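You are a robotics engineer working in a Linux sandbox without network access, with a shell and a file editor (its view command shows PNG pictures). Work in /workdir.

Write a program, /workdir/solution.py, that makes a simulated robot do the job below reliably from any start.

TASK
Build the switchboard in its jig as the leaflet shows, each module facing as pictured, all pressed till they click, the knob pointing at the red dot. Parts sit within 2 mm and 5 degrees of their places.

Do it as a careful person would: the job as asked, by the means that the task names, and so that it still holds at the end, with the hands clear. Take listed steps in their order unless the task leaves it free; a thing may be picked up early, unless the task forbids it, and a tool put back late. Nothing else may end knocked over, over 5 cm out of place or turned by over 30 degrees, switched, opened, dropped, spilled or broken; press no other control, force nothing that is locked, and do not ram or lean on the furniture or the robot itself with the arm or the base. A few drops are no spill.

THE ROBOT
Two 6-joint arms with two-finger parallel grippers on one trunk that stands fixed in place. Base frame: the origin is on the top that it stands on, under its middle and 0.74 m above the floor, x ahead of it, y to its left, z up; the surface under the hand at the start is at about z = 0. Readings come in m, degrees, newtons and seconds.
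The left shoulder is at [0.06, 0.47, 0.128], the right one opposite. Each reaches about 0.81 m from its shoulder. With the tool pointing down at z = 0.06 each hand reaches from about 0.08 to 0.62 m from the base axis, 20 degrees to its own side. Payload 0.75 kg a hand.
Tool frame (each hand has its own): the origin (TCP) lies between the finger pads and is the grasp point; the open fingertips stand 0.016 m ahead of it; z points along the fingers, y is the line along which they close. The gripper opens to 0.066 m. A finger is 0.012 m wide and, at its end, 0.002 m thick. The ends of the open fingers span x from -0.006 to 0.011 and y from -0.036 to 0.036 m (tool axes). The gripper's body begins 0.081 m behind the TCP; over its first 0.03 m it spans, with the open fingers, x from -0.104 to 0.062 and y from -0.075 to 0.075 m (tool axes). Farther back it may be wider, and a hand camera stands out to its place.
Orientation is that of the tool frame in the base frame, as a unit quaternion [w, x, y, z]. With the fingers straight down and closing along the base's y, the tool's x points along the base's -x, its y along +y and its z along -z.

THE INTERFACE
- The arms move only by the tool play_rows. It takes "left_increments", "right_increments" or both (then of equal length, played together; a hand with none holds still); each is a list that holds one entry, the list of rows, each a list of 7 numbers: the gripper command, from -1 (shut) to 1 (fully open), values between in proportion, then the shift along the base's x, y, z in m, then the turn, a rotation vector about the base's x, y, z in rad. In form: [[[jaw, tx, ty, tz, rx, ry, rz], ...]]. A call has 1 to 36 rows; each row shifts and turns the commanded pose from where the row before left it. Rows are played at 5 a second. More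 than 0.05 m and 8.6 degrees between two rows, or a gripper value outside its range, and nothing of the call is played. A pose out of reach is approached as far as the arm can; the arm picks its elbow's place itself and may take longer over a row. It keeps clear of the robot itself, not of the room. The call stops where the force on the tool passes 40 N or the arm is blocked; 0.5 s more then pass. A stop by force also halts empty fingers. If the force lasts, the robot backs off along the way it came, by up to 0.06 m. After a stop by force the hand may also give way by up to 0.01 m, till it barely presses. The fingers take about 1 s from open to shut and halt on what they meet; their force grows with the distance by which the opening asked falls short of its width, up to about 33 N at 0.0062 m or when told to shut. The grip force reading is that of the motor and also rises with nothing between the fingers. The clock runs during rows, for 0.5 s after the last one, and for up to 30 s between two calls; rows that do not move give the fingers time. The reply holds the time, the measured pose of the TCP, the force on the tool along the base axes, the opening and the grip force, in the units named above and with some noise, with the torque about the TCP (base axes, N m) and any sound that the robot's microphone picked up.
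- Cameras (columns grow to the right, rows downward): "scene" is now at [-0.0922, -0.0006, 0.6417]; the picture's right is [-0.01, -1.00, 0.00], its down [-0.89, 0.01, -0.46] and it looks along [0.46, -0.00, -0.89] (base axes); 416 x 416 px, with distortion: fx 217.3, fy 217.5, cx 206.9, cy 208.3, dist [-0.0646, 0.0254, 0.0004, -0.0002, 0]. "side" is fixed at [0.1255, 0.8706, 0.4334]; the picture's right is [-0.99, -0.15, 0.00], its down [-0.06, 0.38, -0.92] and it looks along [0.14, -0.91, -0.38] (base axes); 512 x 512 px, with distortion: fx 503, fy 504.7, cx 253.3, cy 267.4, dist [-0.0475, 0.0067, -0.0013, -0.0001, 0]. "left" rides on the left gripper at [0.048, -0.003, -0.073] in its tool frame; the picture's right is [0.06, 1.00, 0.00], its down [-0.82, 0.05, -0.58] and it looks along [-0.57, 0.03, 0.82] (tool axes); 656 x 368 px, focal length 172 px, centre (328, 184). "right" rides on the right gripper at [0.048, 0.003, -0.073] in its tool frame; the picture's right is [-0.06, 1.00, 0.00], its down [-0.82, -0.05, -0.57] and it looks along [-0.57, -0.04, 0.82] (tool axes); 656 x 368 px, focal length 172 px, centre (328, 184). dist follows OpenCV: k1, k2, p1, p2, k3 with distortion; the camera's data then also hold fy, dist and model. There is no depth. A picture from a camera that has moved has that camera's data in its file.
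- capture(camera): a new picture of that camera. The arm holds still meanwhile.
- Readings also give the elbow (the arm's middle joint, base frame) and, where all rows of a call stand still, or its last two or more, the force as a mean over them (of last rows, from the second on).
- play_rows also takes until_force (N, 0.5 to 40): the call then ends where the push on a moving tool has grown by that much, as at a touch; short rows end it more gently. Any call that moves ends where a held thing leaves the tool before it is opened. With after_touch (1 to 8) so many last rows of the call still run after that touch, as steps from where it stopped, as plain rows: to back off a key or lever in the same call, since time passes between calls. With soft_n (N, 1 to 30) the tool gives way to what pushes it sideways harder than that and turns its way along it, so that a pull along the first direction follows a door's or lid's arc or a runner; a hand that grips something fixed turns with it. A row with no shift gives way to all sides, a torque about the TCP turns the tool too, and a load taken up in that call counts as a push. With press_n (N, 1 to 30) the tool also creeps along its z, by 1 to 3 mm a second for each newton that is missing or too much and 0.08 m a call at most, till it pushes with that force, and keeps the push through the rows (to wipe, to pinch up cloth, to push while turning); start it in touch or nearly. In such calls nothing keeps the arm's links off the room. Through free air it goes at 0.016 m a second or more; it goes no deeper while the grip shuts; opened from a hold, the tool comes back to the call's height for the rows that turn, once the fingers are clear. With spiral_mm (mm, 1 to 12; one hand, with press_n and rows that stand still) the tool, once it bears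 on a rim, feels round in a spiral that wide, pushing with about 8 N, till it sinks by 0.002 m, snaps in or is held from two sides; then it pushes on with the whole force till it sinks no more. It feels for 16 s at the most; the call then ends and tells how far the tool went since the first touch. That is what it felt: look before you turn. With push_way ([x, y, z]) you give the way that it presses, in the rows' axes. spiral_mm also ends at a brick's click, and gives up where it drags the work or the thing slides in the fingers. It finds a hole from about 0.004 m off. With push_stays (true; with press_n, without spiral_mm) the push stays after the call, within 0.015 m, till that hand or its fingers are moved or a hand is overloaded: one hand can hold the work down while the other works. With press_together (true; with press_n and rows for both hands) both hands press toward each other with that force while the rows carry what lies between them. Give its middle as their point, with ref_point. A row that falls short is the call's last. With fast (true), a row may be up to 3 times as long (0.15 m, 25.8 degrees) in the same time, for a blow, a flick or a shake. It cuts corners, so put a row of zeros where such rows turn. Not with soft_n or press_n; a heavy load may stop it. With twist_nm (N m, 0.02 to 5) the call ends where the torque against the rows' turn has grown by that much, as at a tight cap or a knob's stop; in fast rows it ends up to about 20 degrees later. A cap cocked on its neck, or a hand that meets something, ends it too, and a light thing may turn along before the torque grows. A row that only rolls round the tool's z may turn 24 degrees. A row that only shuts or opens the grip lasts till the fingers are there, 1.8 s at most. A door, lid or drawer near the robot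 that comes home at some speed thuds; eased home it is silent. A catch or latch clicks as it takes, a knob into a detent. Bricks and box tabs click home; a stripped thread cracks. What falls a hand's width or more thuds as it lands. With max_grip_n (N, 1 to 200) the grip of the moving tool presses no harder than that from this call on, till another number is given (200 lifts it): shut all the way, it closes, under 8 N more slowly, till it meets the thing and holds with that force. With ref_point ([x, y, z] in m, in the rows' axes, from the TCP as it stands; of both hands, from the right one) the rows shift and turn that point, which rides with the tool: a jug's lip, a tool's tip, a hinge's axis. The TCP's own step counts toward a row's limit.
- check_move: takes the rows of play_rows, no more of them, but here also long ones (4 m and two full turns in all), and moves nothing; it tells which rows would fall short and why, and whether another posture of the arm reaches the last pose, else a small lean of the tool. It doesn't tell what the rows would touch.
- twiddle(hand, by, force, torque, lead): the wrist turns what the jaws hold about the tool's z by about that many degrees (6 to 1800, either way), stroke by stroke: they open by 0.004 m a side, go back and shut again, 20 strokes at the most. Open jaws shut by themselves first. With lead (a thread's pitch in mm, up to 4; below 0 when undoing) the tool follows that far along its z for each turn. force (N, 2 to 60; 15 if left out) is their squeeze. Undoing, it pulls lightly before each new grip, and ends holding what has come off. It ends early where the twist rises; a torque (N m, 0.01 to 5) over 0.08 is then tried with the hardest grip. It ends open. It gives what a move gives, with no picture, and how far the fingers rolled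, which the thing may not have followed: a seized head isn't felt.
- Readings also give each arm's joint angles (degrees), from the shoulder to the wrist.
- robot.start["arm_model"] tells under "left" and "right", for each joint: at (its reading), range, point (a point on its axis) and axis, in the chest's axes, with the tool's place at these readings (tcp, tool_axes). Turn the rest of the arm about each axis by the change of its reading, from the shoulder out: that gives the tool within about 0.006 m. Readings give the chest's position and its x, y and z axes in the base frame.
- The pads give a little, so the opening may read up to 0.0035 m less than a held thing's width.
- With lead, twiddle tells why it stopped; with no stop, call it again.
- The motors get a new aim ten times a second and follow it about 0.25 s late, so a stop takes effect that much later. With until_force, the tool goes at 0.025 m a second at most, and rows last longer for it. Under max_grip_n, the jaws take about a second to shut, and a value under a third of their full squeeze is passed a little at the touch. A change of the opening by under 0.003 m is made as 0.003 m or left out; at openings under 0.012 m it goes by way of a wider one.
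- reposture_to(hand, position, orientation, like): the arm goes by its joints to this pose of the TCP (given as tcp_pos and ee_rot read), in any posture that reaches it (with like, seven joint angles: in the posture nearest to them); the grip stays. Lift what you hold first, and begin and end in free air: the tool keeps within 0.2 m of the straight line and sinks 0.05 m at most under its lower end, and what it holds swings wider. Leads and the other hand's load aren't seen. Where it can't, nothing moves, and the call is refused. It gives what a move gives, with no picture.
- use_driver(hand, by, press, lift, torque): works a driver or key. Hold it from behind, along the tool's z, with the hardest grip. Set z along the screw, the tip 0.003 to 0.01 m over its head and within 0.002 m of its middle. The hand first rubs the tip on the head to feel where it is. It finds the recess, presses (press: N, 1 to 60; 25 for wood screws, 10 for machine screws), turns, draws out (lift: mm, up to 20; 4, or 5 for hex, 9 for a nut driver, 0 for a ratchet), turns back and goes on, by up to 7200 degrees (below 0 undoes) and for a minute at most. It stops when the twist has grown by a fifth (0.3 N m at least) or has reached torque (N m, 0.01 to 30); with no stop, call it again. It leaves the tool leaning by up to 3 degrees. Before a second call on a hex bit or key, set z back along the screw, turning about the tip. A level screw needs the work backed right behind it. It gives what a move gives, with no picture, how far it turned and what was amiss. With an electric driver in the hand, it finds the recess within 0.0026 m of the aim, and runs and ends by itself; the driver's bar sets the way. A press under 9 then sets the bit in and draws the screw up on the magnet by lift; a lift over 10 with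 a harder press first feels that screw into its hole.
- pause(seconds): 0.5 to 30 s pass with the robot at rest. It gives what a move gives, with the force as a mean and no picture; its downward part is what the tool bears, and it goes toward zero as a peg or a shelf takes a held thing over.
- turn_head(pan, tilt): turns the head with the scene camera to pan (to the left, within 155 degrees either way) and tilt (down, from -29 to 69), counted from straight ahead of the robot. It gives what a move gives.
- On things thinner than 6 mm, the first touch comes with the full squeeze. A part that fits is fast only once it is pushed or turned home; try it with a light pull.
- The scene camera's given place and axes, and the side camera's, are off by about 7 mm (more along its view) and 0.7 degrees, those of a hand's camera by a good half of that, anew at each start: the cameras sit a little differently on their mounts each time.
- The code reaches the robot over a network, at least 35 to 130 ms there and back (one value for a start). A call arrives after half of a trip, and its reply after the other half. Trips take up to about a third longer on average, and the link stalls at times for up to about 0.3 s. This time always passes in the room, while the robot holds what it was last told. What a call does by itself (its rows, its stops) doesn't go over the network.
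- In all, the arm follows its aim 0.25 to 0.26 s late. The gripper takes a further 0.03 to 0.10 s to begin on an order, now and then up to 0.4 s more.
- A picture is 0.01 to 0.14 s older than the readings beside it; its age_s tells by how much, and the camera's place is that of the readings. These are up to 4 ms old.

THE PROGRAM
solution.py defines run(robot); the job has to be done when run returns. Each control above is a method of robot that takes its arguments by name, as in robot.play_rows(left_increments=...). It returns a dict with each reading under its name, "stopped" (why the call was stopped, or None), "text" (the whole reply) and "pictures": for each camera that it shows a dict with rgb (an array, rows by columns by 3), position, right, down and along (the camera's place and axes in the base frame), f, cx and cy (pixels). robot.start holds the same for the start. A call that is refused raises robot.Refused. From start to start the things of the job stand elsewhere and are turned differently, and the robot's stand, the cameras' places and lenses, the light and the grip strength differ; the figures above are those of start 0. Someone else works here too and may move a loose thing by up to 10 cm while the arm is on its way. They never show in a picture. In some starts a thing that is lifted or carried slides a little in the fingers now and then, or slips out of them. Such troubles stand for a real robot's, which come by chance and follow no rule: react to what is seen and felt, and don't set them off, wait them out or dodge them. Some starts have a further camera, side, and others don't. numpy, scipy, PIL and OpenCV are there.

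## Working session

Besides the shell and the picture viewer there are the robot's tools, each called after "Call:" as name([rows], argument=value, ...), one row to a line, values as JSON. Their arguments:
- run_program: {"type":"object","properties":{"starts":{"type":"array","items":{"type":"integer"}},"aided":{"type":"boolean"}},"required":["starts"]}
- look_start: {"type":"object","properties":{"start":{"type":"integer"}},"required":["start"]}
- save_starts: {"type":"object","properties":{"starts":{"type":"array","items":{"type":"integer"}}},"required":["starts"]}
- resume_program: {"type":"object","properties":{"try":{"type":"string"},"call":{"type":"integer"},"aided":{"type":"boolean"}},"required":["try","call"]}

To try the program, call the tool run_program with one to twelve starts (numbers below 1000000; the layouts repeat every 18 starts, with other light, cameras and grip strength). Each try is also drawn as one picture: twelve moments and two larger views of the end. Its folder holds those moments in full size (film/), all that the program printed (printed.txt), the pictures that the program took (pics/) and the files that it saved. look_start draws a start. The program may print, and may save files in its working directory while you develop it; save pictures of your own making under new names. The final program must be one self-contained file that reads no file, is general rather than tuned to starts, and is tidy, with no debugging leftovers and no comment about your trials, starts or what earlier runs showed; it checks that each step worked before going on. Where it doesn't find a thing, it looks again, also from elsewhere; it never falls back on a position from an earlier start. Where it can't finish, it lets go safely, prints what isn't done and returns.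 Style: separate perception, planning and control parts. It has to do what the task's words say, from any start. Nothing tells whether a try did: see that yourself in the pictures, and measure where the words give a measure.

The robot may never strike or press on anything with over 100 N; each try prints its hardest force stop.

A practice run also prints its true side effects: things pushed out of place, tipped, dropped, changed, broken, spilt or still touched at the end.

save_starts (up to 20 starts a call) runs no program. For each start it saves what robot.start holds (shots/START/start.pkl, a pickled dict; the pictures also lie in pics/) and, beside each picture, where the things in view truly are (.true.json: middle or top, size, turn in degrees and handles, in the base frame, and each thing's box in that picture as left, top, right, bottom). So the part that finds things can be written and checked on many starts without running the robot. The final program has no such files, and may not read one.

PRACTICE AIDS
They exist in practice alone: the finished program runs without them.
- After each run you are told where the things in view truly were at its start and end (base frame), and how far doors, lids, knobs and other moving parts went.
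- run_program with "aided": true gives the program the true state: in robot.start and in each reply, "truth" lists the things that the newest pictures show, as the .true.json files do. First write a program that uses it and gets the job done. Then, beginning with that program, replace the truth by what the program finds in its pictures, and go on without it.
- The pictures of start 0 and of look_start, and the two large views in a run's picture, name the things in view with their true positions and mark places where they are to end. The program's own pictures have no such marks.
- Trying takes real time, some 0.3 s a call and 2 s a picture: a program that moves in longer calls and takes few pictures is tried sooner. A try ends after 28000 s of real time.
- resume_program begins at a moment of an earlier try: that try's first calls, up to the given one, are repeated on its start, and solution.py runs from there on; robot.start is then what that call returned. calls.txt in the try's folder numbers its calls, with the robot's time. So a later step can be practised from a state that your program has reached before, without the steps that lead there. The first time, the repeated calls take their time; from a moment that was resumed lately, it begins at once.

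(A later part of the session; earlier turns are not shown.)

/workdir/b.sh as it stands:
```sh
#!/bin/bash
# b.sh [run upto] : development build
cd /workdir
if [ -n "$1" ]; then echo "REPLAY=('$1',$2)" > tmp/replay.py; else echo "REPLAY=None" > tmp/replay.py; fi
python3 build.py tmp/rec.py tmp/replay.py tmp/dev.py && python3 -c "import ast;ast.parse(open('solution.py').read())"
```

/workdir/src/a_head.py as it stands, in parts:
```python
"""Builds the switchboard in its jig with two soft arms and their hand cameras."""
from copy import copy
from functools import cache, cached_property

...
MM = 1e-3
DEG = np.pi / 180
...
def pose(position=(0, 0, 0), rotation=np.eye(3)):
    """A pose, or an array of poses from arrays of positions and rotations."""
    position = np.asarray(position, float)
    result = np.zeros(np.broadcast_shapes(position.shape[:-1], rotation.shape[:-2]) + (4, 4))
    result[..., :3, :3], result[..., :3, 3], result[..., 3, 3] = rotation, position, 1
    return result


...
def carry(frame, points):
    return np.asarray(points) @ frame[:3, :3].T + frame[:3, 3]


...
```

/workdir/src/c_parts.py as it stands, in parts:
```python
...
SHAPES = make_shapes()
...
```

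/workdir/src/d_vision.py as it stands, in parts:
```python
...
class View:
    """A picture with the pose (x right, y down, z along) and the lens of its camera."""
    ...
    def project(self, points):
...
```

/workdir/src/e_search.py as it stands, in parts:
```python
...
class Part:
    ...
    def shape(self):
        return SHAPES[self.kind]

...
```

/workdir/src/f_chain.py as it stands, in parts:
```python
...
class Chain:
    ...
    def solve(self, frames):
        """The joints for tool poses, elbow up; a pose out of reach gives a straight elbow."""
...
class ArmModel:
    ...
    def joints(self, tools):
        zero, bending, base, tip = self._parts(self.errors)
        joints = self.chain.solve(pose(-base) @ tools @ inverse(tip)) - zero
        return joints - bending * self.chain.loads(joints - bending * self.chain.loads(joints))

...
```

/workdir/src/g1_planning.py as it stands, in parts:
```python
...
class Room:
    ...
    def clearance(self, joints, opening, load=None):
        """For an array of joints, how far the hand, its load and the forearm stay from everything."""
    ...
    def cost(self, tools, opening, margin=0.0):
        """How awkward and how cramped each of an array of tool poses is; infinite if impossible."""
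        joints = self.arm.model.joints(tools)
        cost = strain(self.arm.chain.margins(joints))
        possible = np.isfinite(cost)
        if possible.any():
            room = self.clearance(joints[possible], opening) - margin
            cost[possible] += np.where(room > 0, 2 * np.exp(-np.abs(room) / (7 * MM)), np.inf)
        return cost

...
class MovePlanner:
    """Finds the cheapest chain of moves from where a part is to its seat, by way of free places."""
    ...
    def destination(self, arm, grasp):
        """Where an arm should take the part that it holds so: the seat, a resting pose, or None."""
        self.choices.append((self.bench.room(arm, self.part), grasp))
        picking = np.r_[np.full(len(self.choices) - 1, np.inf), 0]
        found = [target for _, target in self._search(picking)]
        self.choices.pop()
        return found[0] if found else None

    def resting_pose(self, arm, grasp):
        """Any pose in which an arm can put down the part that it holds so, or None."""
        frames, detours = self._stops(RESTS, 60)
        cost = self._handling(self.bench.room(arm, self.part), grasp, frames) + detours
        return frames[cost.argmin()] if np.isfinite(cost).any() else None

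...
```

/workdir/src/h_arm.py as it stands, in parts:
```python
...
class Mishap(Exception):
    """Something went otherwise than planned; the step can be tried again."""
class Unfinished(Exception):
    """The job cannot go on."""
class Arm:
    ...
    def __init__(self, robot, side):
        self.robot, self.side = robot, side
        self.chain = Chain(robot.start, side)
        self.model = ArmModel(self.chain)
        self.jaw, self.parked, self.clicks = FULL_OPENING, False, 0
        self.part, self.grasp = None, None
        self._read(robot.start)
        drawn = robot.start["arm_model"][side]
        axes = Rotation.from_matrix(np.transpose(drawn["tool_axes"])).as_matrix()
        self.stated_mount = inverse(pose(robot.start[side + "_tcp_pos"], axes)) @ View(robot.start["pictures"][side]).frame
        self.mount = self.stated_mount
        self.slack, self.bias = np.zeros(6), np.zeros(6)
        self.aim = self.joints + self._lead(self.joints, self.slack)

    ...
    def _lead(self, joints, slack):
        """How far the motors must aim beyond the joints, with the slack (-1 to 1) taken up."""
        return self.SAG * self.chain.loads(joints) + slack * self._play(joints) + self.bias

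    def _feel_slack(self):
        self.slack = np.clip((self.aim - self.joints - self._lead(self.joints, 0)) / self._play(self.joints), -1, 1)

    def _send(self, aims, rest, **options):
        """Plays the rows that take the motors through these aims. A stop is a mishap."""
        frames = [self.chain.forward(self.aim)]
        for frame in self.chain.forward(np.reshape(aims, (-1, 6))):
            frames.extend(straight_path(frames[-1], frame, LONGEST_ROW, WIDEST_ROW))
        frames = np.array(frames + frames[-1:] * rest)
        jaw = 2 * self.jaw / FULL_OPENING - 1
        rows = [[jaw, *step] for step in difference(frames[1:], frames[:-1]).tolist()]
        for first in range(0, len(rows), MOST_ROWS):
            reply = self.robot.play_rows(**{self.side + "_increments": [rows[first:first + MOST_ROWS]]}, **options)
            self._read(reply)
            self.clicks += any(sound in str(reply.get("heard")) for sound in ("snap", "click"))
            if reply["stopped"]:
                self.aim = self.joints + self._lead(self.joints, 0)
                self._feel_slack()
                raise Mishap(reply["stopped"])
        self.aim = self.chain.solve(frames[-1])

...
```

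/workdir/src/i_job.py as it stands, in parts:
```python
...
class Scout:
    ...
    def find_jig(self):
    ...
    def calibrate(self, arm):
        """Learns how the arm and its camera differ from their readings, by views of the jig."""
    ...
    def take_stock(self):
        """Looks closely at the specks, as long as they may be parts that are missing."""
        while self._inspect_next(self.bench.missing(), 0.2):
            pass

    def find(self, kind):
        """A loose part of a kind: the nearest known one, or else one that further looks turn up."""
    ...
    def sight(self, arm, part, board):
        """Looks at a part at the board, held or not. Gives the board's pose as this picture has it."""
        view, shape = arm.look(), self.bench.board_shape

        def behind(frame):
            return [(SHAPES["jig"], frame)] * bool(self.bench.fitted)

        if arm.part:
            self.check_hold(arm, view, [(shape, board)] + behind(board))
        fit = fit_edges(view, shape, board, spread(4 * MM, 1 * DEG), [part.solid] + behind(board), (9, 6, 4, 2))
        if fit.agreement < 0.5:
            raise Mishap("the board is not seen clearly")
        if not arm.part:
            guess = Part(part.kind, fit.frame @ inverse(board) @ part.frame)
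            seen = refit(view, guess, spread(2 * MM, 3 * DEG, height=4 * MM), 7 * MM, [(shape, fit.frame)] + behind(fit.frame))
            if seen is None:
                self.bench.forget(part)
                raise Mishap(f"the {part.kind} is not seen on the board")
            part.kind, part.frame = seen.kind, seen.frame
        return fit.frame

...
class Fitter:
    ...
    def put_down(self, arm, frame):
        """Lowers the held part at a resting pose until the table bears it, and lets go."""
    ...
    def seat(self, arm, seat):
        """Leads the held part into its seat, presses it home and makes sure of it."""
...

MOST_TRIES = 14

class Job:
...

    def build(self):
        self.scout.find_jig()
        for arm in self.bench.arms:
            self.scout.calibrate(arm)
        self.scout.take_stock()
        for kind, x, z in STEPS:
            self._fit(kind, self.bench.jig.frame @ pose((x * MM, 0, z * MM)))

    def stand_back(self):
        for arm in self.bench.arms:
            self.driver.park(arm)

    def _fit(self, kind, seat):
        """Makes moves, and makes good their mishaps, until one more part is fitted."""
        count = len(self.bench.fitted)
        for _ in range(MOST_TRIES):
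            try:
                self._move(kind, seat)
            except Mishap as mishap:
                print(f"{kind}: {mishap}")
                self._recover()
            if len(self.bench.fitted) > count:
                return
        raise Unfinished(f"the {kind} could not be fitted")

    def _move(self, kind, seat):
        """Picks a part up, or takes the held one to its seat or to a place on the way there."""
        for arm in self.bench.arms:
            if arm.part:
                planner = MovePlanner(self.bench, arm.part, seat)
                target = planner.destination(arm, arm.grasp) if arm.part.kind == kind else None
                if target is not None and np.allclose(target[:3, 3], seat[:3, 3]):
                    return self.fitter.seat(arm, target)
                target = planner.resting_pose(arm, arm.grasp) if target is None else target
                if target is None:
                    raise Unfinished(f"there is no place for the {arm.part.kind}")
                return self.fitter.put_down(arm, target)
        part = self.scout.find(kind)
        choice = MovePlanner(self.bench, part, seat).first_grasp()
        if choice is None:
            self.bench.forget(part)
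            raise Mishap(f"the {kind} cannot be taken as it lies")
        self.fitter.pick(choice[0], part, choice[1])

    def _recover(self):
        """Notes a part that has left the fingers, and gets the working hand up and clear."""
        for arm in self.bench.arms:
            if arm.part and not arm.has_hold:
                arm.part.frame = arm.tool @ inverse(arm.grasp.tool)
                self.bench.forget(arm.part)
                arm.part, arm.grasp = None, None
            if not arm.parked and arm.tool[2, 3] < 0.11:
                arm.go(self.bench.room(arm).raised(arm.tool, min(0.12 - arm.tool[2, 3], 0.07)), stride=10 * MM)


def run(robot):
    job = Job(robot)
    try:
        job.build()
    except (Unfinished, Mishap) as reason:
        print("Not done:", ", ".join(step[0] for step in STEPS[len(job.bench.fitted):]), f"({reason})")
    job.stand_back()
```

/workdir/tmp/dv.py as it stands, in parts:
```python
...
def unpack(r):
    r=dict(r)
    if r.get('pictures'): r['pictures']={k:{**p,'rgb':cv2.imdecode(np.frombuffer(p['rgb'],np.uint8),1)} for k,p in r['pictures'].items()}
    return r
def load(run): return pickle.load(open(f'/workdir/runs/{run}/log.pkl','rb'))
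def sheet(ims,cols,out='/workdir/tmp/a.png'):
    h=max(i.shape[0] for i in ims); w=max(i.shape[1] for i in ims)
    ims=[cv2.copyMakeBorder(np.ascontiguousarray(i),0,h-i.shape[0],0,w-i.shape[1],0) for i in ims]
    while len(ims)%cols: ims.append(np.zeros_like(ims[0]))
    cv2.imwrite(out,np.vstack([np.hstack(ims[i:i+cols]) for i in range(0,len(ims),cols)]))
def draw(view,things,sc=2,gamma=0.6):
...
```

View /workdir/tmp/a.png

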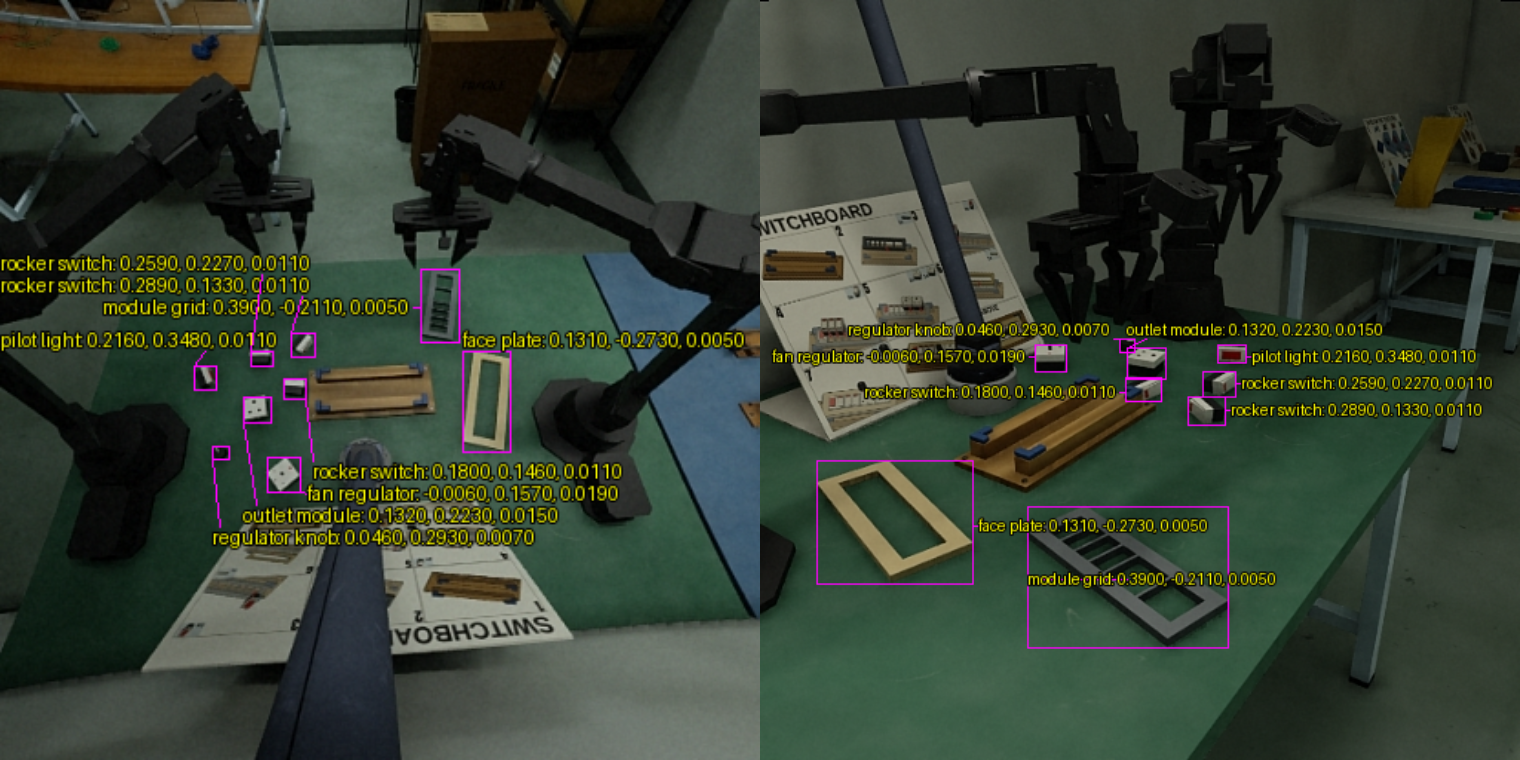

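```bash
cd /workdir && cat > tmp/ed.py <<'EOF'
def sub(f,a,b,n=1):
    f='/workdir/src/'+f if '/' not in f else f
    s=open(f).read(); assert s.count(a)>=1,(f,a); assert n==0 or s.count(a)==1,('many',f,a); open(f,'w').write(s.replace(a,b))
def between(f,a,b,new):
    f='/workdir/src/'+f if '/' not in f else f
    s=open(f).read(); i=s.index(a); j=s.index(b,i+len(a)) if b else len(s); open(f,'w').write(s[:i]+new+s[j:])
EOF
python3 - <<'EOF'
import sys; sys.path.insert(0,'/workdir/tmp')
from ed import *
sub('h_arm.py','''            if reply["stopped"]:
                self.aim = self.joints + self._lead(self.joints, 0)
                self._feel_slack()
                raise Mishap(reply["stopped"])
''','''            if reply["stopped"] or "out of reach" in reply["text"]:
                self.aim = self.joints + self._lead(self.joints, 0)
                self._feel_slack()
                self.barred.append(self.chain.solve(frames[-1]))
                raise Mishap(f"the {self.side} arm " + ("was stopped" if reply["stopped"] else "fell short"))
''')
sub('h_arm.py','''"""Plays the rows that take the motors through these aims. A stop is a mishap."""''','''"""Plays the rows that take the motors through these aims. If they fail, their goal is barred."""''')
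sub('h_arm.py','''        self.part, self.grasp = None, None
''','''        self.part, self.grasp, self.barred = None, None, []
''')
sub('g1_planning.py','''        possible = np.isfinite(cost)
        if possible.any():
            room = self.clearance(joints[possible], opening) - margin
''','''        for barred in self.arm.barred:
            cost += 3 * np.exp(-np.sum(((joints - barred) / (12 * DEG)) ** 2, axis=-1))
        possible = np.isfinite(cost)
        if possible.any():
            room = self.clearance(joints[possible], opening) - margin
''')
sub('i_job.py','''    def build(self):
        self.scout.find_jig()
        for arm in self.bench.arms:
            self.scout.calibrate(arm)
        self.scout.take_stock()
''','''    def build(self):
        self._persist(self.scout.find_jig)
        for arm in self.bench.arms:
            self._persist(self.scout.calibrate, arm)
        self._persist(self.scout.take_stock)
''')
between('i_job.py','''    def stand_back(self):''','''    def _move(self''','''    def stand_back(self):
        """Puts down what is still held and takes both hands clear."""
        for arm in self.bench.arms:
            with suppress(Unfinished):
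                self._persist(lambda: arm.part and self._set_aside(arm), tries=3)
            with suppress(Unfinished):
                self._persist(self.driver.park, arm, tries=3)

    def _persist(self, action, *arguments, tries=MOST_MISHAPS):
        """Carries an action out, beginning it again after each mishap."""
        for _ in range(tries):
            try:
                return action(*arguments)
            except Mishap as mishap:
                print("Mishap:", mishap)
                with suppress(Mishap):
                    self._recover()
        raise Unfinished("too many mishaps")

    def _fit(self, kind, seat):
        """Makes moves until one more part is fitted."""
        count = len(self.bench.fitted)
        for _ in range(MOST_MOVES):
            self._move(kind, seat)
            if len(self.bench.fitted) > count:
                return
        raise Mishap(f"the {kind} is not getting to its seat")

''')
sub('i_job.py','''            self._fit(kind, self.bench.jig.frame @ pose((x * MM, 0, z * MM)))''','''            self._persist(self._fit, kind, self.bench.jig.frame @ pose((x * MM, 0, z * MM)))''')
sub('i_job.py','MOST_TRIES = 14','MOST_MOVES, MOST_MISHAPS = 12, 8')
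between('i_job.py','''            if arm.part:
                planner = MovePlanner''','''        part = self.scout.find(kind)''','''            if arm.part:
                target = MovePlanner(self.bench, arm.part, seat).destination(arm, arm.grasp) if arm.part.kind == kind else None
                if target is None:
                    return self._set_aside(arm)
                if np.allclose(target[:3, 3], seat[:3, 3]):
                    return self.fitter.seat(arm, target)
                return self.fitter.put_down(arm, target)
''')
sub('i_job.py','''    def _recover(self):''','''    def _set_aside(self, arm):
        target = MovePlanner(self.bench, arm.part, arm.tool).resting_pose(arm, arm.grasp)
        if target is None:
            raise Unfinished(f"there is no place for the {arm.part.kind}")
        self.fitter.put_down(arm, target)

    def _recover(self):''')
sub('i_job.py','except (Unfinished, Mishap) as reason:','except Unfinished as reason:')
sub('a_head.py','from copy import copy\n','from contextlib import suppress\nfrom copy import copy\n')
EOF
sed -i 's/c = \[e\[2\].get(.clock., 0) for e in R.log\[-12:\] if isinstance(e\[2\], dict)\]/c = [e[2]["clock"] for e in R.log[-12:] if isinstance(e[2], dict) and "clock" in e[2]]/' tmp/dev.py
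./b.sh
```

```text
(no output)
```

Call:
run_program(starts=[1,3])

```text
start 1: the program ran to its end; ended at 423 s after 265 calls; force stops 0; side effects: none; picture: runs/018_start1/film.png
truly, at the start (base frame, m): module grid middle [0.196, 0.241, 0.005], turned 167.0 degrees; pilot light middle [0.445, -0.025, 0.011], turned -74.0 degrees; rocker switch middle [0.175, -0.074, 0.011], turned -167.0 degrees; rocker switch middle [0.185, -0.318, 0.011], turned -54.0 degrees; rocker switch middle [0.344, -0.167, 0.011], turned -36.0 degrees; fan regulator middle [0.272, -0.401, 0.019], turned 167.0 degrees; outlet module middle [0.329, -0.26, 0.015], turned -13.0 degrees; regulator knob middle [0.413, -0.182, 0.007], turned 56.0 degrees; face plate middle [0.437, 0.157, 0.005], turned 84.0 degrees; switchboard leaflet middle [0.62, 0.029, 0.133], turned -86.0 degrees
truly, at the end (base frame, m): module grid middle [0.288, 0.02, 0.035], turned -90.0 degrees; pilot light middle [0.288, 0.1, 0.038], turned -90.0 degrees; rocker switch middle [0.288, 0.077, 0.039], turned -90.0 degrees; rocker switch middle [0.185, -0.318, 0.011], turned -54.0 degrees; rocker switch middle [0.394, -0.119, 0.011], turned 119.0 degrees; fan regulator middle [0.272, -0.401, 0.019], turned 167.0 degrees; outlet module middle [0.329, -0.26, 0.015], turned -13.0 degrees; regulator knob middle [0.413, -0.182, 0.007], turned 56.0 degrees; face plate middle [0.437, 0.157, 0.005], turned 84.0 degrees
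Mishap: the pilot is not in the fingers as it should be
Mishap: the rocker is not in the fingers as it should be
Mishap: the rocker is not in the fingers as it should be
Mishap: the rocker is not in the fingers as it should be
Mishap: the rocker is not in the fingers as it should be
Mishap: the rocker is not in the fingers as it should be
Mishap: the rocker is not in the fingers as it should be
Mishap: the rocker is not in the fingers as it should be
Mishap: the rocker is not in the fingers as it should be
Mishap: the rocker is not in the fingers as it should be
Mishap: the rocker is not in the fingers as it should be
Not done: rocker, rocker, regulator, outlet, plate, knob (too many mishaps)

start 3: the program ran to its end; ended at 231 s after 147 calls; force stops 0; side effects: none; picture: runs/018_start3/film.png
truly, at the start (base frame, m): module grid middle [0.2, 0.296, 0.005], turned -65.0 degrees; pilot light middle [0.122, -0.296, 0.011], turned 2.0 degrees; rocker switch middle [0.366, -0.257, 0.011], turned -89.0 degrees; rocker switch middle [0.217, -0.415, 0.011], turned 94.0 degrees; rocker switch middle [0.211, -0.216, 0.011], turned -56.0 degrees; fan regulator middle [0.392, -0.529, 0.019], turned -63.0 degrees; outlet module middle [0.44, -0.306, 0.015], turned -18.0 degrees; regulator knob middle [0.43, -0.187, 0.007], turned 59.0 degrees; face plate middle [0.55, 0.262, 0.005], turned 4.0 degrees; switchboard leaflet middle [0.623, -0.145, 0.133], turned -95.0 degrees
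truly, at the end (base frame, m): module grid middle [0.338, -0.08, 0.035], turned -90.0 degrees; pilot light middle [0.235, -0.294, 0.011], turned 150.0 degrees; rocker switch middle [0.366, -0.257, 0.011], turned -89.0 degrees; rocker switch middle [0.217, -0.415, 0.011], turned 94.0 degrees; rocker switch middle [0.211, -0.216, 0.011], turned -56.0 degrees; fan regulator middle [0.3, -0.493, 0.019], turned -60.0 degrees; outlet module middle [0.44, -0.306, 0.015], turned -18.0 degrees; regulator knob middle [0.43, -0.187, 0.007], turned 59.0 degrees; face plate middle [0.55, 0.262, 0.005], turned 4.0 degrees; green spool middle [0.449, 0.79, 0.031], turned -180.0 degrees
Mishap: the pilot is not in the fingers as it should be
Mishap: the pilot is not in the fingers as it should be
Mishap: the pilot is not in the fingers as it should be
Mishap: the pilot is not in the fingers as it should be
Mishap: the pilot is not in the fingers as it should be
Mishap: the pilot is not in the fingers as it should be
Mishap: the pilot is not in the fingers as it should be
Mishap: the pilot is not in the fingers as it should be
Not done: pilot, rocker, rocker, rocker, regulator, outlet, plate, knob (too many mishaps)
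```

```bash
cd /workdir && awk '/SEATED/{f=1} f' runs/018_start1/dbg.txt | cut -c1-170 | head -150
```

```text
#65 114s SEATED
#65 114s PICK left pilot (0.465,-0.038,0.008) left side y106 lean 32 w45
#67 119s    refit pilot -> pilot 0.86 [-0.5  1.2  0.3 -0.9 -0.3  0.2]
#69 121s    refit pilot -> pilot 0.85 [-0.2  0.4 -0.3 -0.1 -0.1 -0. ]
#71 124s   jaw 0 -> 43.8
#73 126s    refit pilot -> pilot 0.79 [-0.1  0.6 -1.   0.4  0.1  0.3]
#73 126s PUT left pilot (0.350,0.210,0.000) upright y-120
#75 134s    refit pilot -> pilot 0.91 [-1.2 -2.3 -4.3 -0.7  0.3 -0.5]
#80 139s   let go (0.349,0.208,-0.000) upright y-120 [ 0.3  2.  10.3]
#82 142s   jaw 58 -> 57.8
#83 143s PICK left pilot (0.349,0.208,-0.000) upright y-120 lean 0 w45
#85 150s    refit pilot -> pilot 0.94 [ 3.2  3.  -0.2  0.1 -0.5  0.9]
#87 152s    refit pilot -> pilot 0.83 [ 0.4  0.7 -0.5  0.6 -1.1  0. ]
#89 155s   jaw 0 -> 43.8
#91 157s    refit pilot -> pilot 0.69 [ 0.2 -0.  -1.2  0.4 -0.7 -0. ]
#91 157s SEAT left pilot
#93 163s    refit pilot -> pilot 0.67 [ 0.3  0.1  0.2  0.3 -1.   0.3]
#93 163s    sight board [-0.5  0.5  0.2  0.3  0.1 -0. ] part in board [ -81.2    2.3   85.7   -0.3    2.9 -179.3]
#95 165s    refit pilot -> None
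#95 165s !!! MISHAP <run_path>.Mishap: the pilot is not in the fingers as it should be ['_persist', '_fit', '_move', 'seat', '_enter', 'sight', 'check_hold']
#96 166s SEAT left pilot
#98 168s    refit pilot -> pilot 0.58 [-0.1 -0.   0.  -0.1  0.5 -0.2]
#98 168s    sight board [-0.5  0.1  0.5  0.2 -0.1 -0.1] part in board [-80.4   1.8  85.6  -1.2   0.2 179.9]
#100 170s    refit pilot -> pilot 0.55 [-0.2 -0.2 -0.6  0.3  0.8 -0.5]
#100 170s    sight board [ 0.4  0.3 -0.4 -0.2 -0.2  0.1] part in board [-81.    3.3  59.9 -15.8  -9.5 178.6]
#102 176s    refit pilot -> pilot 0.62 [ 0.8  0.5  1.2  0.3 -2.3  1.1]
#102 176s    sight board [-0.1 -0.5 -0.6 -0.2  0.1 -0.1] part in board [ -80.3    0.4   28.9   -0.6    3.9 -178.8]
#108 182s   pushed [ 0.1 -0.7  0.2 -0.2  0.   0.3] [-3.9  6.7 18.2] clicks 1
#108 182s   let go (0.302,0.104,0.021) upright y90 [-3.9  6.7 18.2]
#110 185s   jaw 54 -> 53.8
#112 186s    refit pilot -> pilot 0.81 [-0.4  0.1  1.3 -0.4  1.1 -0.5]
#112 186s    sight board [-0.  -0.7  0.   0.1  0.1 -0.2] part in board [-80.6  -0.4  23.3  -0.7   1.8 179.5]
#112 186s SEATED
#112 186s PICK left rocker (0.172,-0.074,0.009) right side y-167 lean 24 w45
#114 191s    refit rocker -> rocker 0.79 [ 0.6 -0.7 -0.9  0.  -0.8  0. ]
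#116 193s    refit rocker -> rocker 0.94 [ 0.4  0.  -0.2 -0.5 -1.9  0.1]
#118 197s   jaw 0 -> 43.8
#120 198s    refit rocker -> rocker 1.00 [ 0.6  0.1  2.1  1.  -0.8  0.3]
#120 198s PUT left rocker (0.320,0.210,0.000) upright y60
#122 204s    refit rocker -> rocker 0.90 [ 0.4 -0.3  0.1  0.9 -0.9  1.7]
#126 209s   let go (0.320,0.210,0.001) upright y60 [-1.6  2.6  9.6]
#128 212s   jaw 58 -> 57.8
#129 213s PICK left rocker (0.320,0.210,0.001) upright y60 lean 0 w45
#131 220s    refit rocker -> rocker 0.90 [ 1.9  1.9 -1.7  0.5  0.4 -1.5]
#133 222s    refit rocker -> rocker 0.90 [ 0.3  0.9 -0.8  1.2 -0.2  0.1]
#135 226s   jaw 0 -> 43.9
#137 227s    refit rocker -> rocker 0.83 [ 1.2  0.9  0.4  0.  -1.5  0. ]
#137 227s SEAT left rocker
#139 233s    refit rocker -> rocker 0.77 [ 0.7  0.1 -1.8  0.1 -1.3  0.2]
#139 233s    sight board [ 0.  -0.6  0.2  0.1 -0.  -0.2] part in board [-59.4   0.6  84.6   2.4   0.2   1. ]
#141 235s    refit rocker -> rocker 0.75 [ 0.2 -0.2  0.4 -0.8 -0.3 -0. ]
#141 235s    sight board [-0.3  0.3 -1.1 -0.1  0.4 -0. ] part in board [-54.   -1.3  60.4  -6.2   9.   -0.3]
#143 241s    refit rocker -> rocker 0.74 [ 0.5 -2.1 -1.7 -2.  -0.4  0.2]
#143 241s    sight board [ 0.6 -0.3  0.3 -0.   0.   0.2] part in board [-54.2   1.1  27.4   0.5  -2.    0.1]
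#145 244s    refit rocker -> rocker 0.70 [-0.6  2.1  1.6  2.3  0.6 -0.2]
#145 244s    sight board [-0.2 -0.1  0.3  0.1  0.  -0.1] part in board [-55.8   0.8  56.7  -0.2   0.6   0. ]
#147 249s    refit rocker -> rocker 0.62 [-0.7  0.4  0.4  0.4  1.  -0.2]
#147 249s    sight board [ 0.2  0.4 -0.2  0.1  0.   0.1] part in board [-52.9   4.7  40.7   0.2  -1.   -0.1]
#149 252s    refit rocker -> rocker 0.64 [-0.  -0.  -0.5  0.3  0.2 -0.2]
#149 252s    sight board [-0.3 -0.1  0.1 -0.1 -0.  -0. ] part in board [-53.6   4.8  69.3   0.2  -0.9  -0.4]
#151 254s    refit rocker -> None
#151 254s !!! MISHAP <run_path>.Mishap: the rocker is not in the fingers as it should be ['_persist', '_fit', '_move', 'seat', '_enter', 'sight', 'check_hold']
#152 256s SEAT left rocker
#154 257s    refit rocker -> rocker 0.71 [ 0.6 -0.3 -0.3 -0.3 -1.1  0.5]
#154 257s    sight board [ 0.2 -0.3 -0.2  0.1  0.1 -0.1] part in board [-57.5   2.   85.9   1.7  -0.6   0.5]
#156 260s    refit rocker -> rocker 0.64 [-1.8  6.4  4.1 15.   4.8 -3.7]
#156 260s    sight board [-0.2 -0.  -0.6 -0.   0.3  0.1] part in board [-62.   -3.3  62.4 -11.   25.6  -3.3]
#158 261s    refit rocker -> rocker 0.61 [  2.4  -7.   -1.9 -15.2  -4.7   3.6]
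#158 261s    sight board [ 0.2 -0.1  0.5 -0.  -0.  -0. ] part in board [-48.7   2.7  57.3  -2.2  -5.    2.9]
#161 268s    refit rocker -> rocker 0.65 [-0.2 -2.3 -7.5  7.9  3.2 -2.2]
#161 268s    sight board [ 0.  -0.2 -0.4  0.   0.   0. ] part in board [-54.1   0.3  22.2  -2.9   8.3  -2.2]
#163 271s    refit rocker -> rocker 0.71 [ 0.4  2.2  7.4 -8.  -3.5  2.2]
#163 271s    sight board [-0.1 -0.   0.5  0.  -0.  -0.1] part in board [-55.5   1.   57.4   0.5   0.3   0. ]
#165 277s    refit rocker -> rocker 0.65 [-3.2  3.9  3.8  3.9  4.5 -1.5]
#165 277s    sight board [ 0.1 -0.  -0.3  0.   0.   0.1] part in board [-57.6   2.1  44.1  -3.1   2.7  -1.6]
#167 280s    refit rocker -> rocker 0.66 [ 2.5 -3.6 -3.9 -3.2 -3.1  1.1]
#167 280s    sight board [-0.1  0.   0.5 -0.   0.  -0.1] part in board [-54.5   4.6  69.3   0.4  -0.7  -0.6]
#169 282s    refit rocker -> rocker 0.58 [-2.   4.7  3.2 10.9  4.6 -3.1]
#169 282s    sight board [-0.   0.1 -0.7 -0.   0.2  0.1] part in board [-61.9  -2.8  63.7 -10.9  21.5  -2.8]
#171 284s    refit rocker -> rocker 0.66 [  3.2  -5.2  -1.9 -11.4  -6.2   3.6]
#171 284s    sight board [ 0.1 -0.   0.4 -0.1 -0.1 -0.1] part in board [-50.8   2.   56.7  -0.7  -1.2   3.4]
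#174 291s    refit rocker -> rocker 0.77 [ 1.1 -0.7 -0.3 -0.9 -1.9  0.9]
#174 291s    sight board [ 0.2  0.4 -0.2  0.  -0.   0.1] part in board [-56.    1.4  29.6   1.9  -0.9   1.2]
#176 294s    refit rocker -> rocker 0.56 [-1.1  7.2  1.3 16.5  2.1 -0.8]
#176 294s    sight board [-0.4 -0.3 -0.1  0.   0.  -0.1] part in board [-62.7   0.6  58.8  -0.1  15.7   0.2]
#178 295s    refit rocker -> rocker 0.57 [  0.2  -6.5  -0.7 -15.2  -0.5   2. ]
#178 295s    sight board [ 0.3  0.1  0.3  0.  -0.1  0. ] part in board [-47.8   0.4  58.9  -6.2  -5.4   0.9]
#180 297s    refit rocker -> rocker 0.65 [-1.6  6.3  3.5 15.2  4.6 -3.8]
#180 297s    sight board [-0.2  0.3 -0.7 -0.   0.2  0. ] part in board [-61.9  -3.   62.1 -11.1  26.   -2.9]
#183 304s    refit rocker -> None
#183 304s !!! MISHAP <run_path>.Mishap: the rocker is not in the fingers as it should be ['_persist', '_fit', '_move', 'seat', '_enter', 'sight', 'check_hold']
#184 306s SEAT left rocker
#186 308s    refit rocker -> rocker 0.64 [  2.1  -7.7  -2.  -14.1  -2.6   1.7]
#186 308s    sight board [ 0.6 -0.8  0.1  0.2  0.1 -0. ] part in board [-50.9   2.5  83.7   2.9 -14.5   1.9]
#188 310s    refit rocker -> rocker 0.65 [-1.5  6.6  5.9 14.4  3.8 -3.4]
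#188 310s    sight board [-0.4  0.3 -0.7 -0.2  0.4  0.1] part in board [-62.5  -1.2  65.2 -10.3  25.   -2.9]
#190 312s    refit rocker -> rocker 0.64 [  2.6  -7.2  -1.8 -15.5  -5.1   3.9]
#190 312s    sight board [ 0.4 -0.2  0.5 -0.  -0.1 -0. ] part in board [-47.6   2.2  56.6  -2.   -5.3   3.1]
#193 319s    refit rocker -> rocker 0.68 [-0.1 -0.9 -0.5 -0.9  0.2 -0.1]
#193 319s    sight board [-0.2  0.2 -0.4  0.   0.1  0. ] part in board [-55.5   0.6  29.2  -0.   -0.8   0.1]
#195 322s    refit rocker -> rocker 0.61 [-1.   7.1  1.8 15.8  2.  -1.1]
#195 322s    sight board [-0.1  0.5  0.4  0.  -0.  -0. ] part in board [-62.8  -0.6  59.   -2.1  15.4  -0.8]
#197 323s    refit rocker -> rocker 0.64 [  1.1  -6.3  -1.  -14.6  -2.4   2.4]
#197 323s    sight board [ 0.4 -0.1 -0.  -0.1 -0.1  0.1] part in board [-48.    3.5  58.3  -4.3  -4.6   1.8]
#199 325s    refit rocker -> rocker 0.66 [-2.2  6.   3.4 14.3  5.9 -4.2]
#199 325s    sight board [-0.4  0.1 -0.6  0.1  0.2 -0. ] part in board [-62.2  -2.   62.7 -12.2  24.8  -3.7]
#202 332s    refit rocker -> rocker 0.61 [  2.7  -7.1  -1.  -13.9  -4.    3. ]
#202 332s    sight board [ 0.4 -0.5  0.9 -0.1 -0.3 -0. ] part in board [-45.9   6.9  40.4   4.7 -15.2   3.1]
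#204 335s    refit rocker -> rocker 0.68 [-0.8  1.3  2.1 -0.8  0.  -0.4]
#204 335s    sight board [ 0.2  0.  -0.2  0.1 -0.1  0. ] part in board [-47.3   5.2  70.9   4.5 -16.2   2.7]
#206 337s    refit rocker -> rocker 0.56 [-1.3  4.7  1.4 11.7  3.8 -3.2]
#206 337s    sight board [-0.4  0.3 -0.6 -0.1  0.3  0. ] part in board [-61.9  -2.4  61.2 -10.2  22.3  -2.9]
#208 339s    refit rocker -> rocker 0.65 [  2.6  -5.4  -2.  -11.5  -5.    3.4]
#208 339s    sight board [ 0.1 -0.3  0.2 -0.  -0.  -0. ] part in board [-50.6   1.2  56.3  -2.   -1.4   3.1]
#211 346s    refit rocker -> rocker 0.68 [-0.2 -0.5  0.  -0.7  0.4 -0.3]
#211 346s    sight board [-0.1  0.6 -0.1  0.   0.   0. ] part in board [-56.1   0.2  29.2   0.   -0.8  -0.2]
#216 352s   pushed [-0.6 -0.9 -0.2 -0.3 -0.2  0.1] [-2.6  4.3 12.8] clicks 2
#216 352s   let go (0.302,0.080,0.021) upright y-90 [-2.6  4.3 12.8]
#218 354s   jaw 54 -> 53.8
#220 356s    refit rocker -> rocker 0.86 [-0.2 -1.2  0.7 -3.2  0.7  0.2]
#220 356s    sight board [ 0.1 -0.4  0.3  0.1 -0.1 -0.1] part in board [-56.3  -0.2  22.7  -0.7  -3.2   0.2]
#220 356s SEATED
#220 356s PICK right rocker (0.373,-0.175,0.009) right side y-36 lean 25 w45
#223 365s    refit rocker -> rocker 0.96 [-1.3  1.  -0.8 -0.1 -0.  -0.1]
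#225 367s    refit rocker -> rocker 0.88 [ 0.1 -0.1 -0.5 -0.6  0.5 -0. ]
#227 370s   jaw 0 -> 43.8
#229 372s    refit rocker -> rocker 0.95 [-1.3  1.2 -0.1  0.6 -1.4  0. ]
#229 372s PUT right rocker (0.410,-0.120,0.000) upright y-60
#231 376s    refit rocker -> None
#231 376s !!! MISHAP <run_path>.Mishap: the rocker is not in the fingers as it should be ['_persist', '_fit', '_move', 'put_down', 'check_hold']
#232 378s PUT right rocker (0.410,-0.120,0.000) upright y-60
#234 380s    refit rocker -> None
#234 380s !!! MISHAP <run_path>.Mishap: the rocker is not in the fingers as it should be ['_persist', '_fit', '_move', 'put_down', 'check_hold']
#235 382s PUT right rocker (0.410,-0.120,0.000) upright y-60
#237 383s    refit rocker -> None
#237 383s !!! MISHAP <run_path>.Mishap: the rocker is not in the fingers as it should be ['_persist', '_fit', '_move', 'put_down', 'check_hold']
#238 385s PUT right rocker (0.410,-0.120,0.000) upright y-60
#240 387s    refit rocker -> None
#240 387s !!! MISHAP <run_path>.Mishap: the rocker is not in the fingers as it should be ['_persist', '_fit', '_move', 'put_down', 'check_hold']
#241 389s PUT right rocker (0.410,-0.120,0.000) upright y-60
#243 391s    refit rocker -> None
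#243 391s !!! MISHAP <run_path>.Mishap: the rocker is not in the fingers as it should be ['_persist', '_fit', '_move', 'put_down', 'check_hold']
#244 392s PUT right rocker (0.410,-0.120,0.000) upright y-60
#246 394s    refit rocker -> None
#246 394s !!! MISHAP <run_path>.Mishap: the rocker is not in the fingers as it should be ['_persist', '_fit', '_move', 'put_down', 'check_hold']
#247 396s PUT right rocker (0.410,-0.120,0.000) upright y-60
#249 398s    refit rocker -> None
#249 398s !!! MISHAP <run_path>.Mishap: the rocker is not in the fingers as it should be ['_persist', '_fit', '_move', 'put_down', 'check_hold']
#250 400s PUT right rocker (0.410,-0.120,0.000) upright y-60
#252 401s    refit rocker -> None
```

```bash
cd /workdir && python3 tmp/ov.py 018_start1 91,93,95,102,137,141,151,156,161,229,231,234 4 60
```

```text
(no output)
```

View /workdir/tmp/a.png

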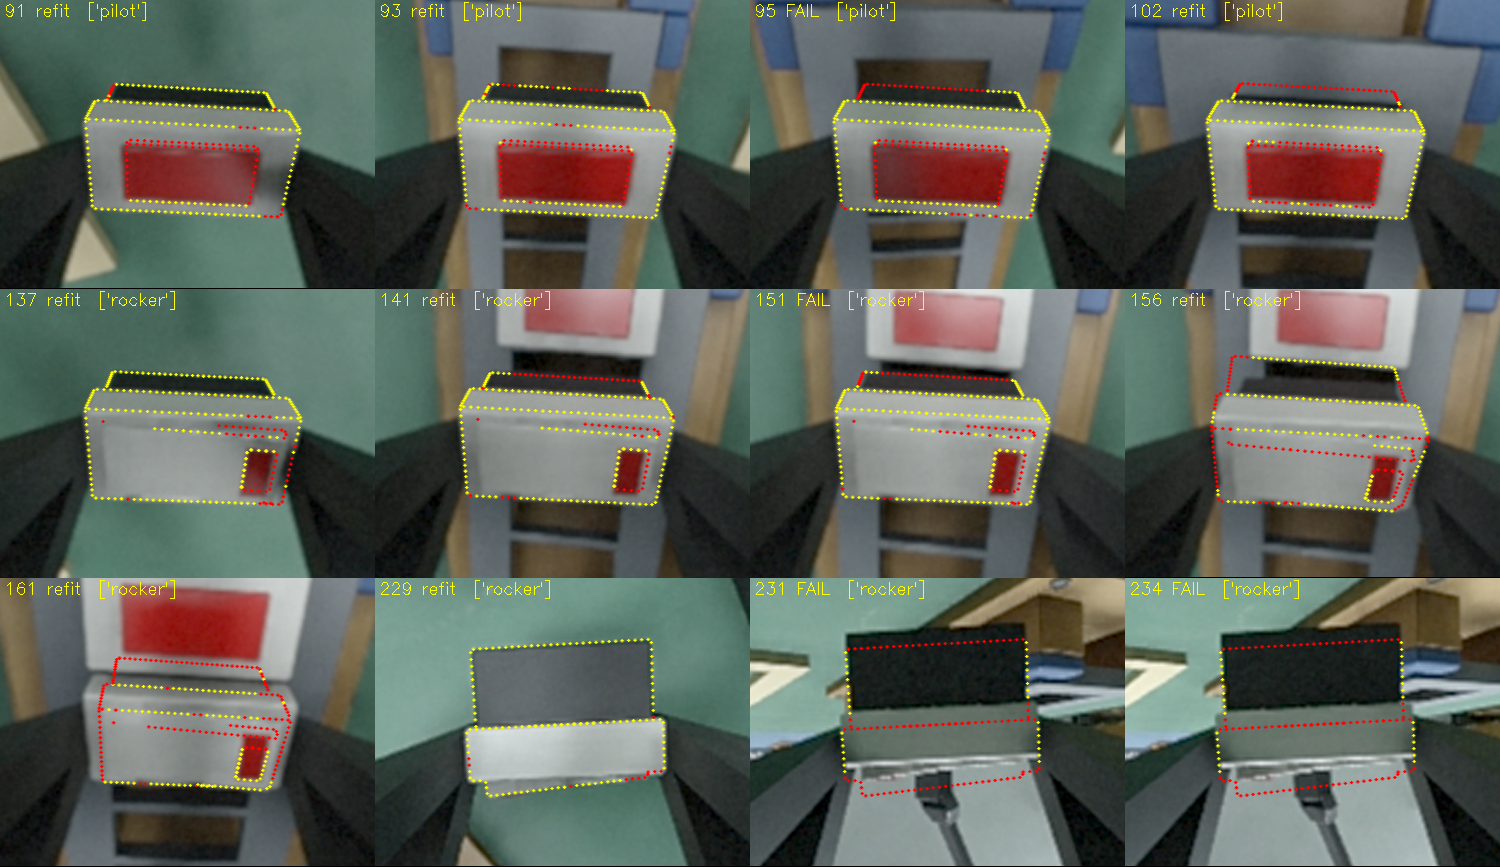

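```bash
cd /workdir && cat > tmp/z2.py <<'EOF'
# z2.py run calls cols half : zoomed raw crops round the noted thing, with thin wireframe option
import sys; sys.path.insert(0,'/workdir/tmp')
from dv import *
run=sys.argv[1]; want=list(map(int,sys.argv[2].split(','))); cols=int(sys.argv[3]); half=int(sys.argv[4])
n=-1; shots={}
for e in load(run):
    if e[0]!='note':
        n+=1
        if e[0]=='capture' and n in want: shots[n]=[e,None,[],'']
    elif e[2][0]=='fit' and n in shots: shots[n][1]=e[2][1]; shots[n][2]+=e[2][3]
ims=[]
for n,(e,fr,things,tag) in shots.items():
    pic=list(unpack(e[2])['pictures'].values())[0]; v=View(pic,fr); sc=1500/cols/(2*half*1.3)
    im=np.ascontiguousarray(draw(v,[],sc,0.7))
    c=v.project(carry(things[0][1],SHAPES[things[0][0]].centre)) if things else np.array(v.hidden.shape[::-1])/2
    H,W=v.hidden.shape; hw=min(int(half*1.3),W//2); hh=min(half,H//2); c=np.clip(c,(hw,hh),(W-hw,H-hh))
    im=im[int((c[1]-hh)*sc):int((c[1]+hh)*sc),int((c[0]-hw)*sc):int((c[0]+hw)*sc)].copy()
    cv2.putText(im,f'{n}',(4,16),0,.55,(0,255,255),1); ims.append(im)
sheet(ims,cols)
EOF
python3 tmp/z2.py 018_start1 69,73,75,87,93,116,120,122,133,137,225,229 4 48
```

```text
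(no output)
```

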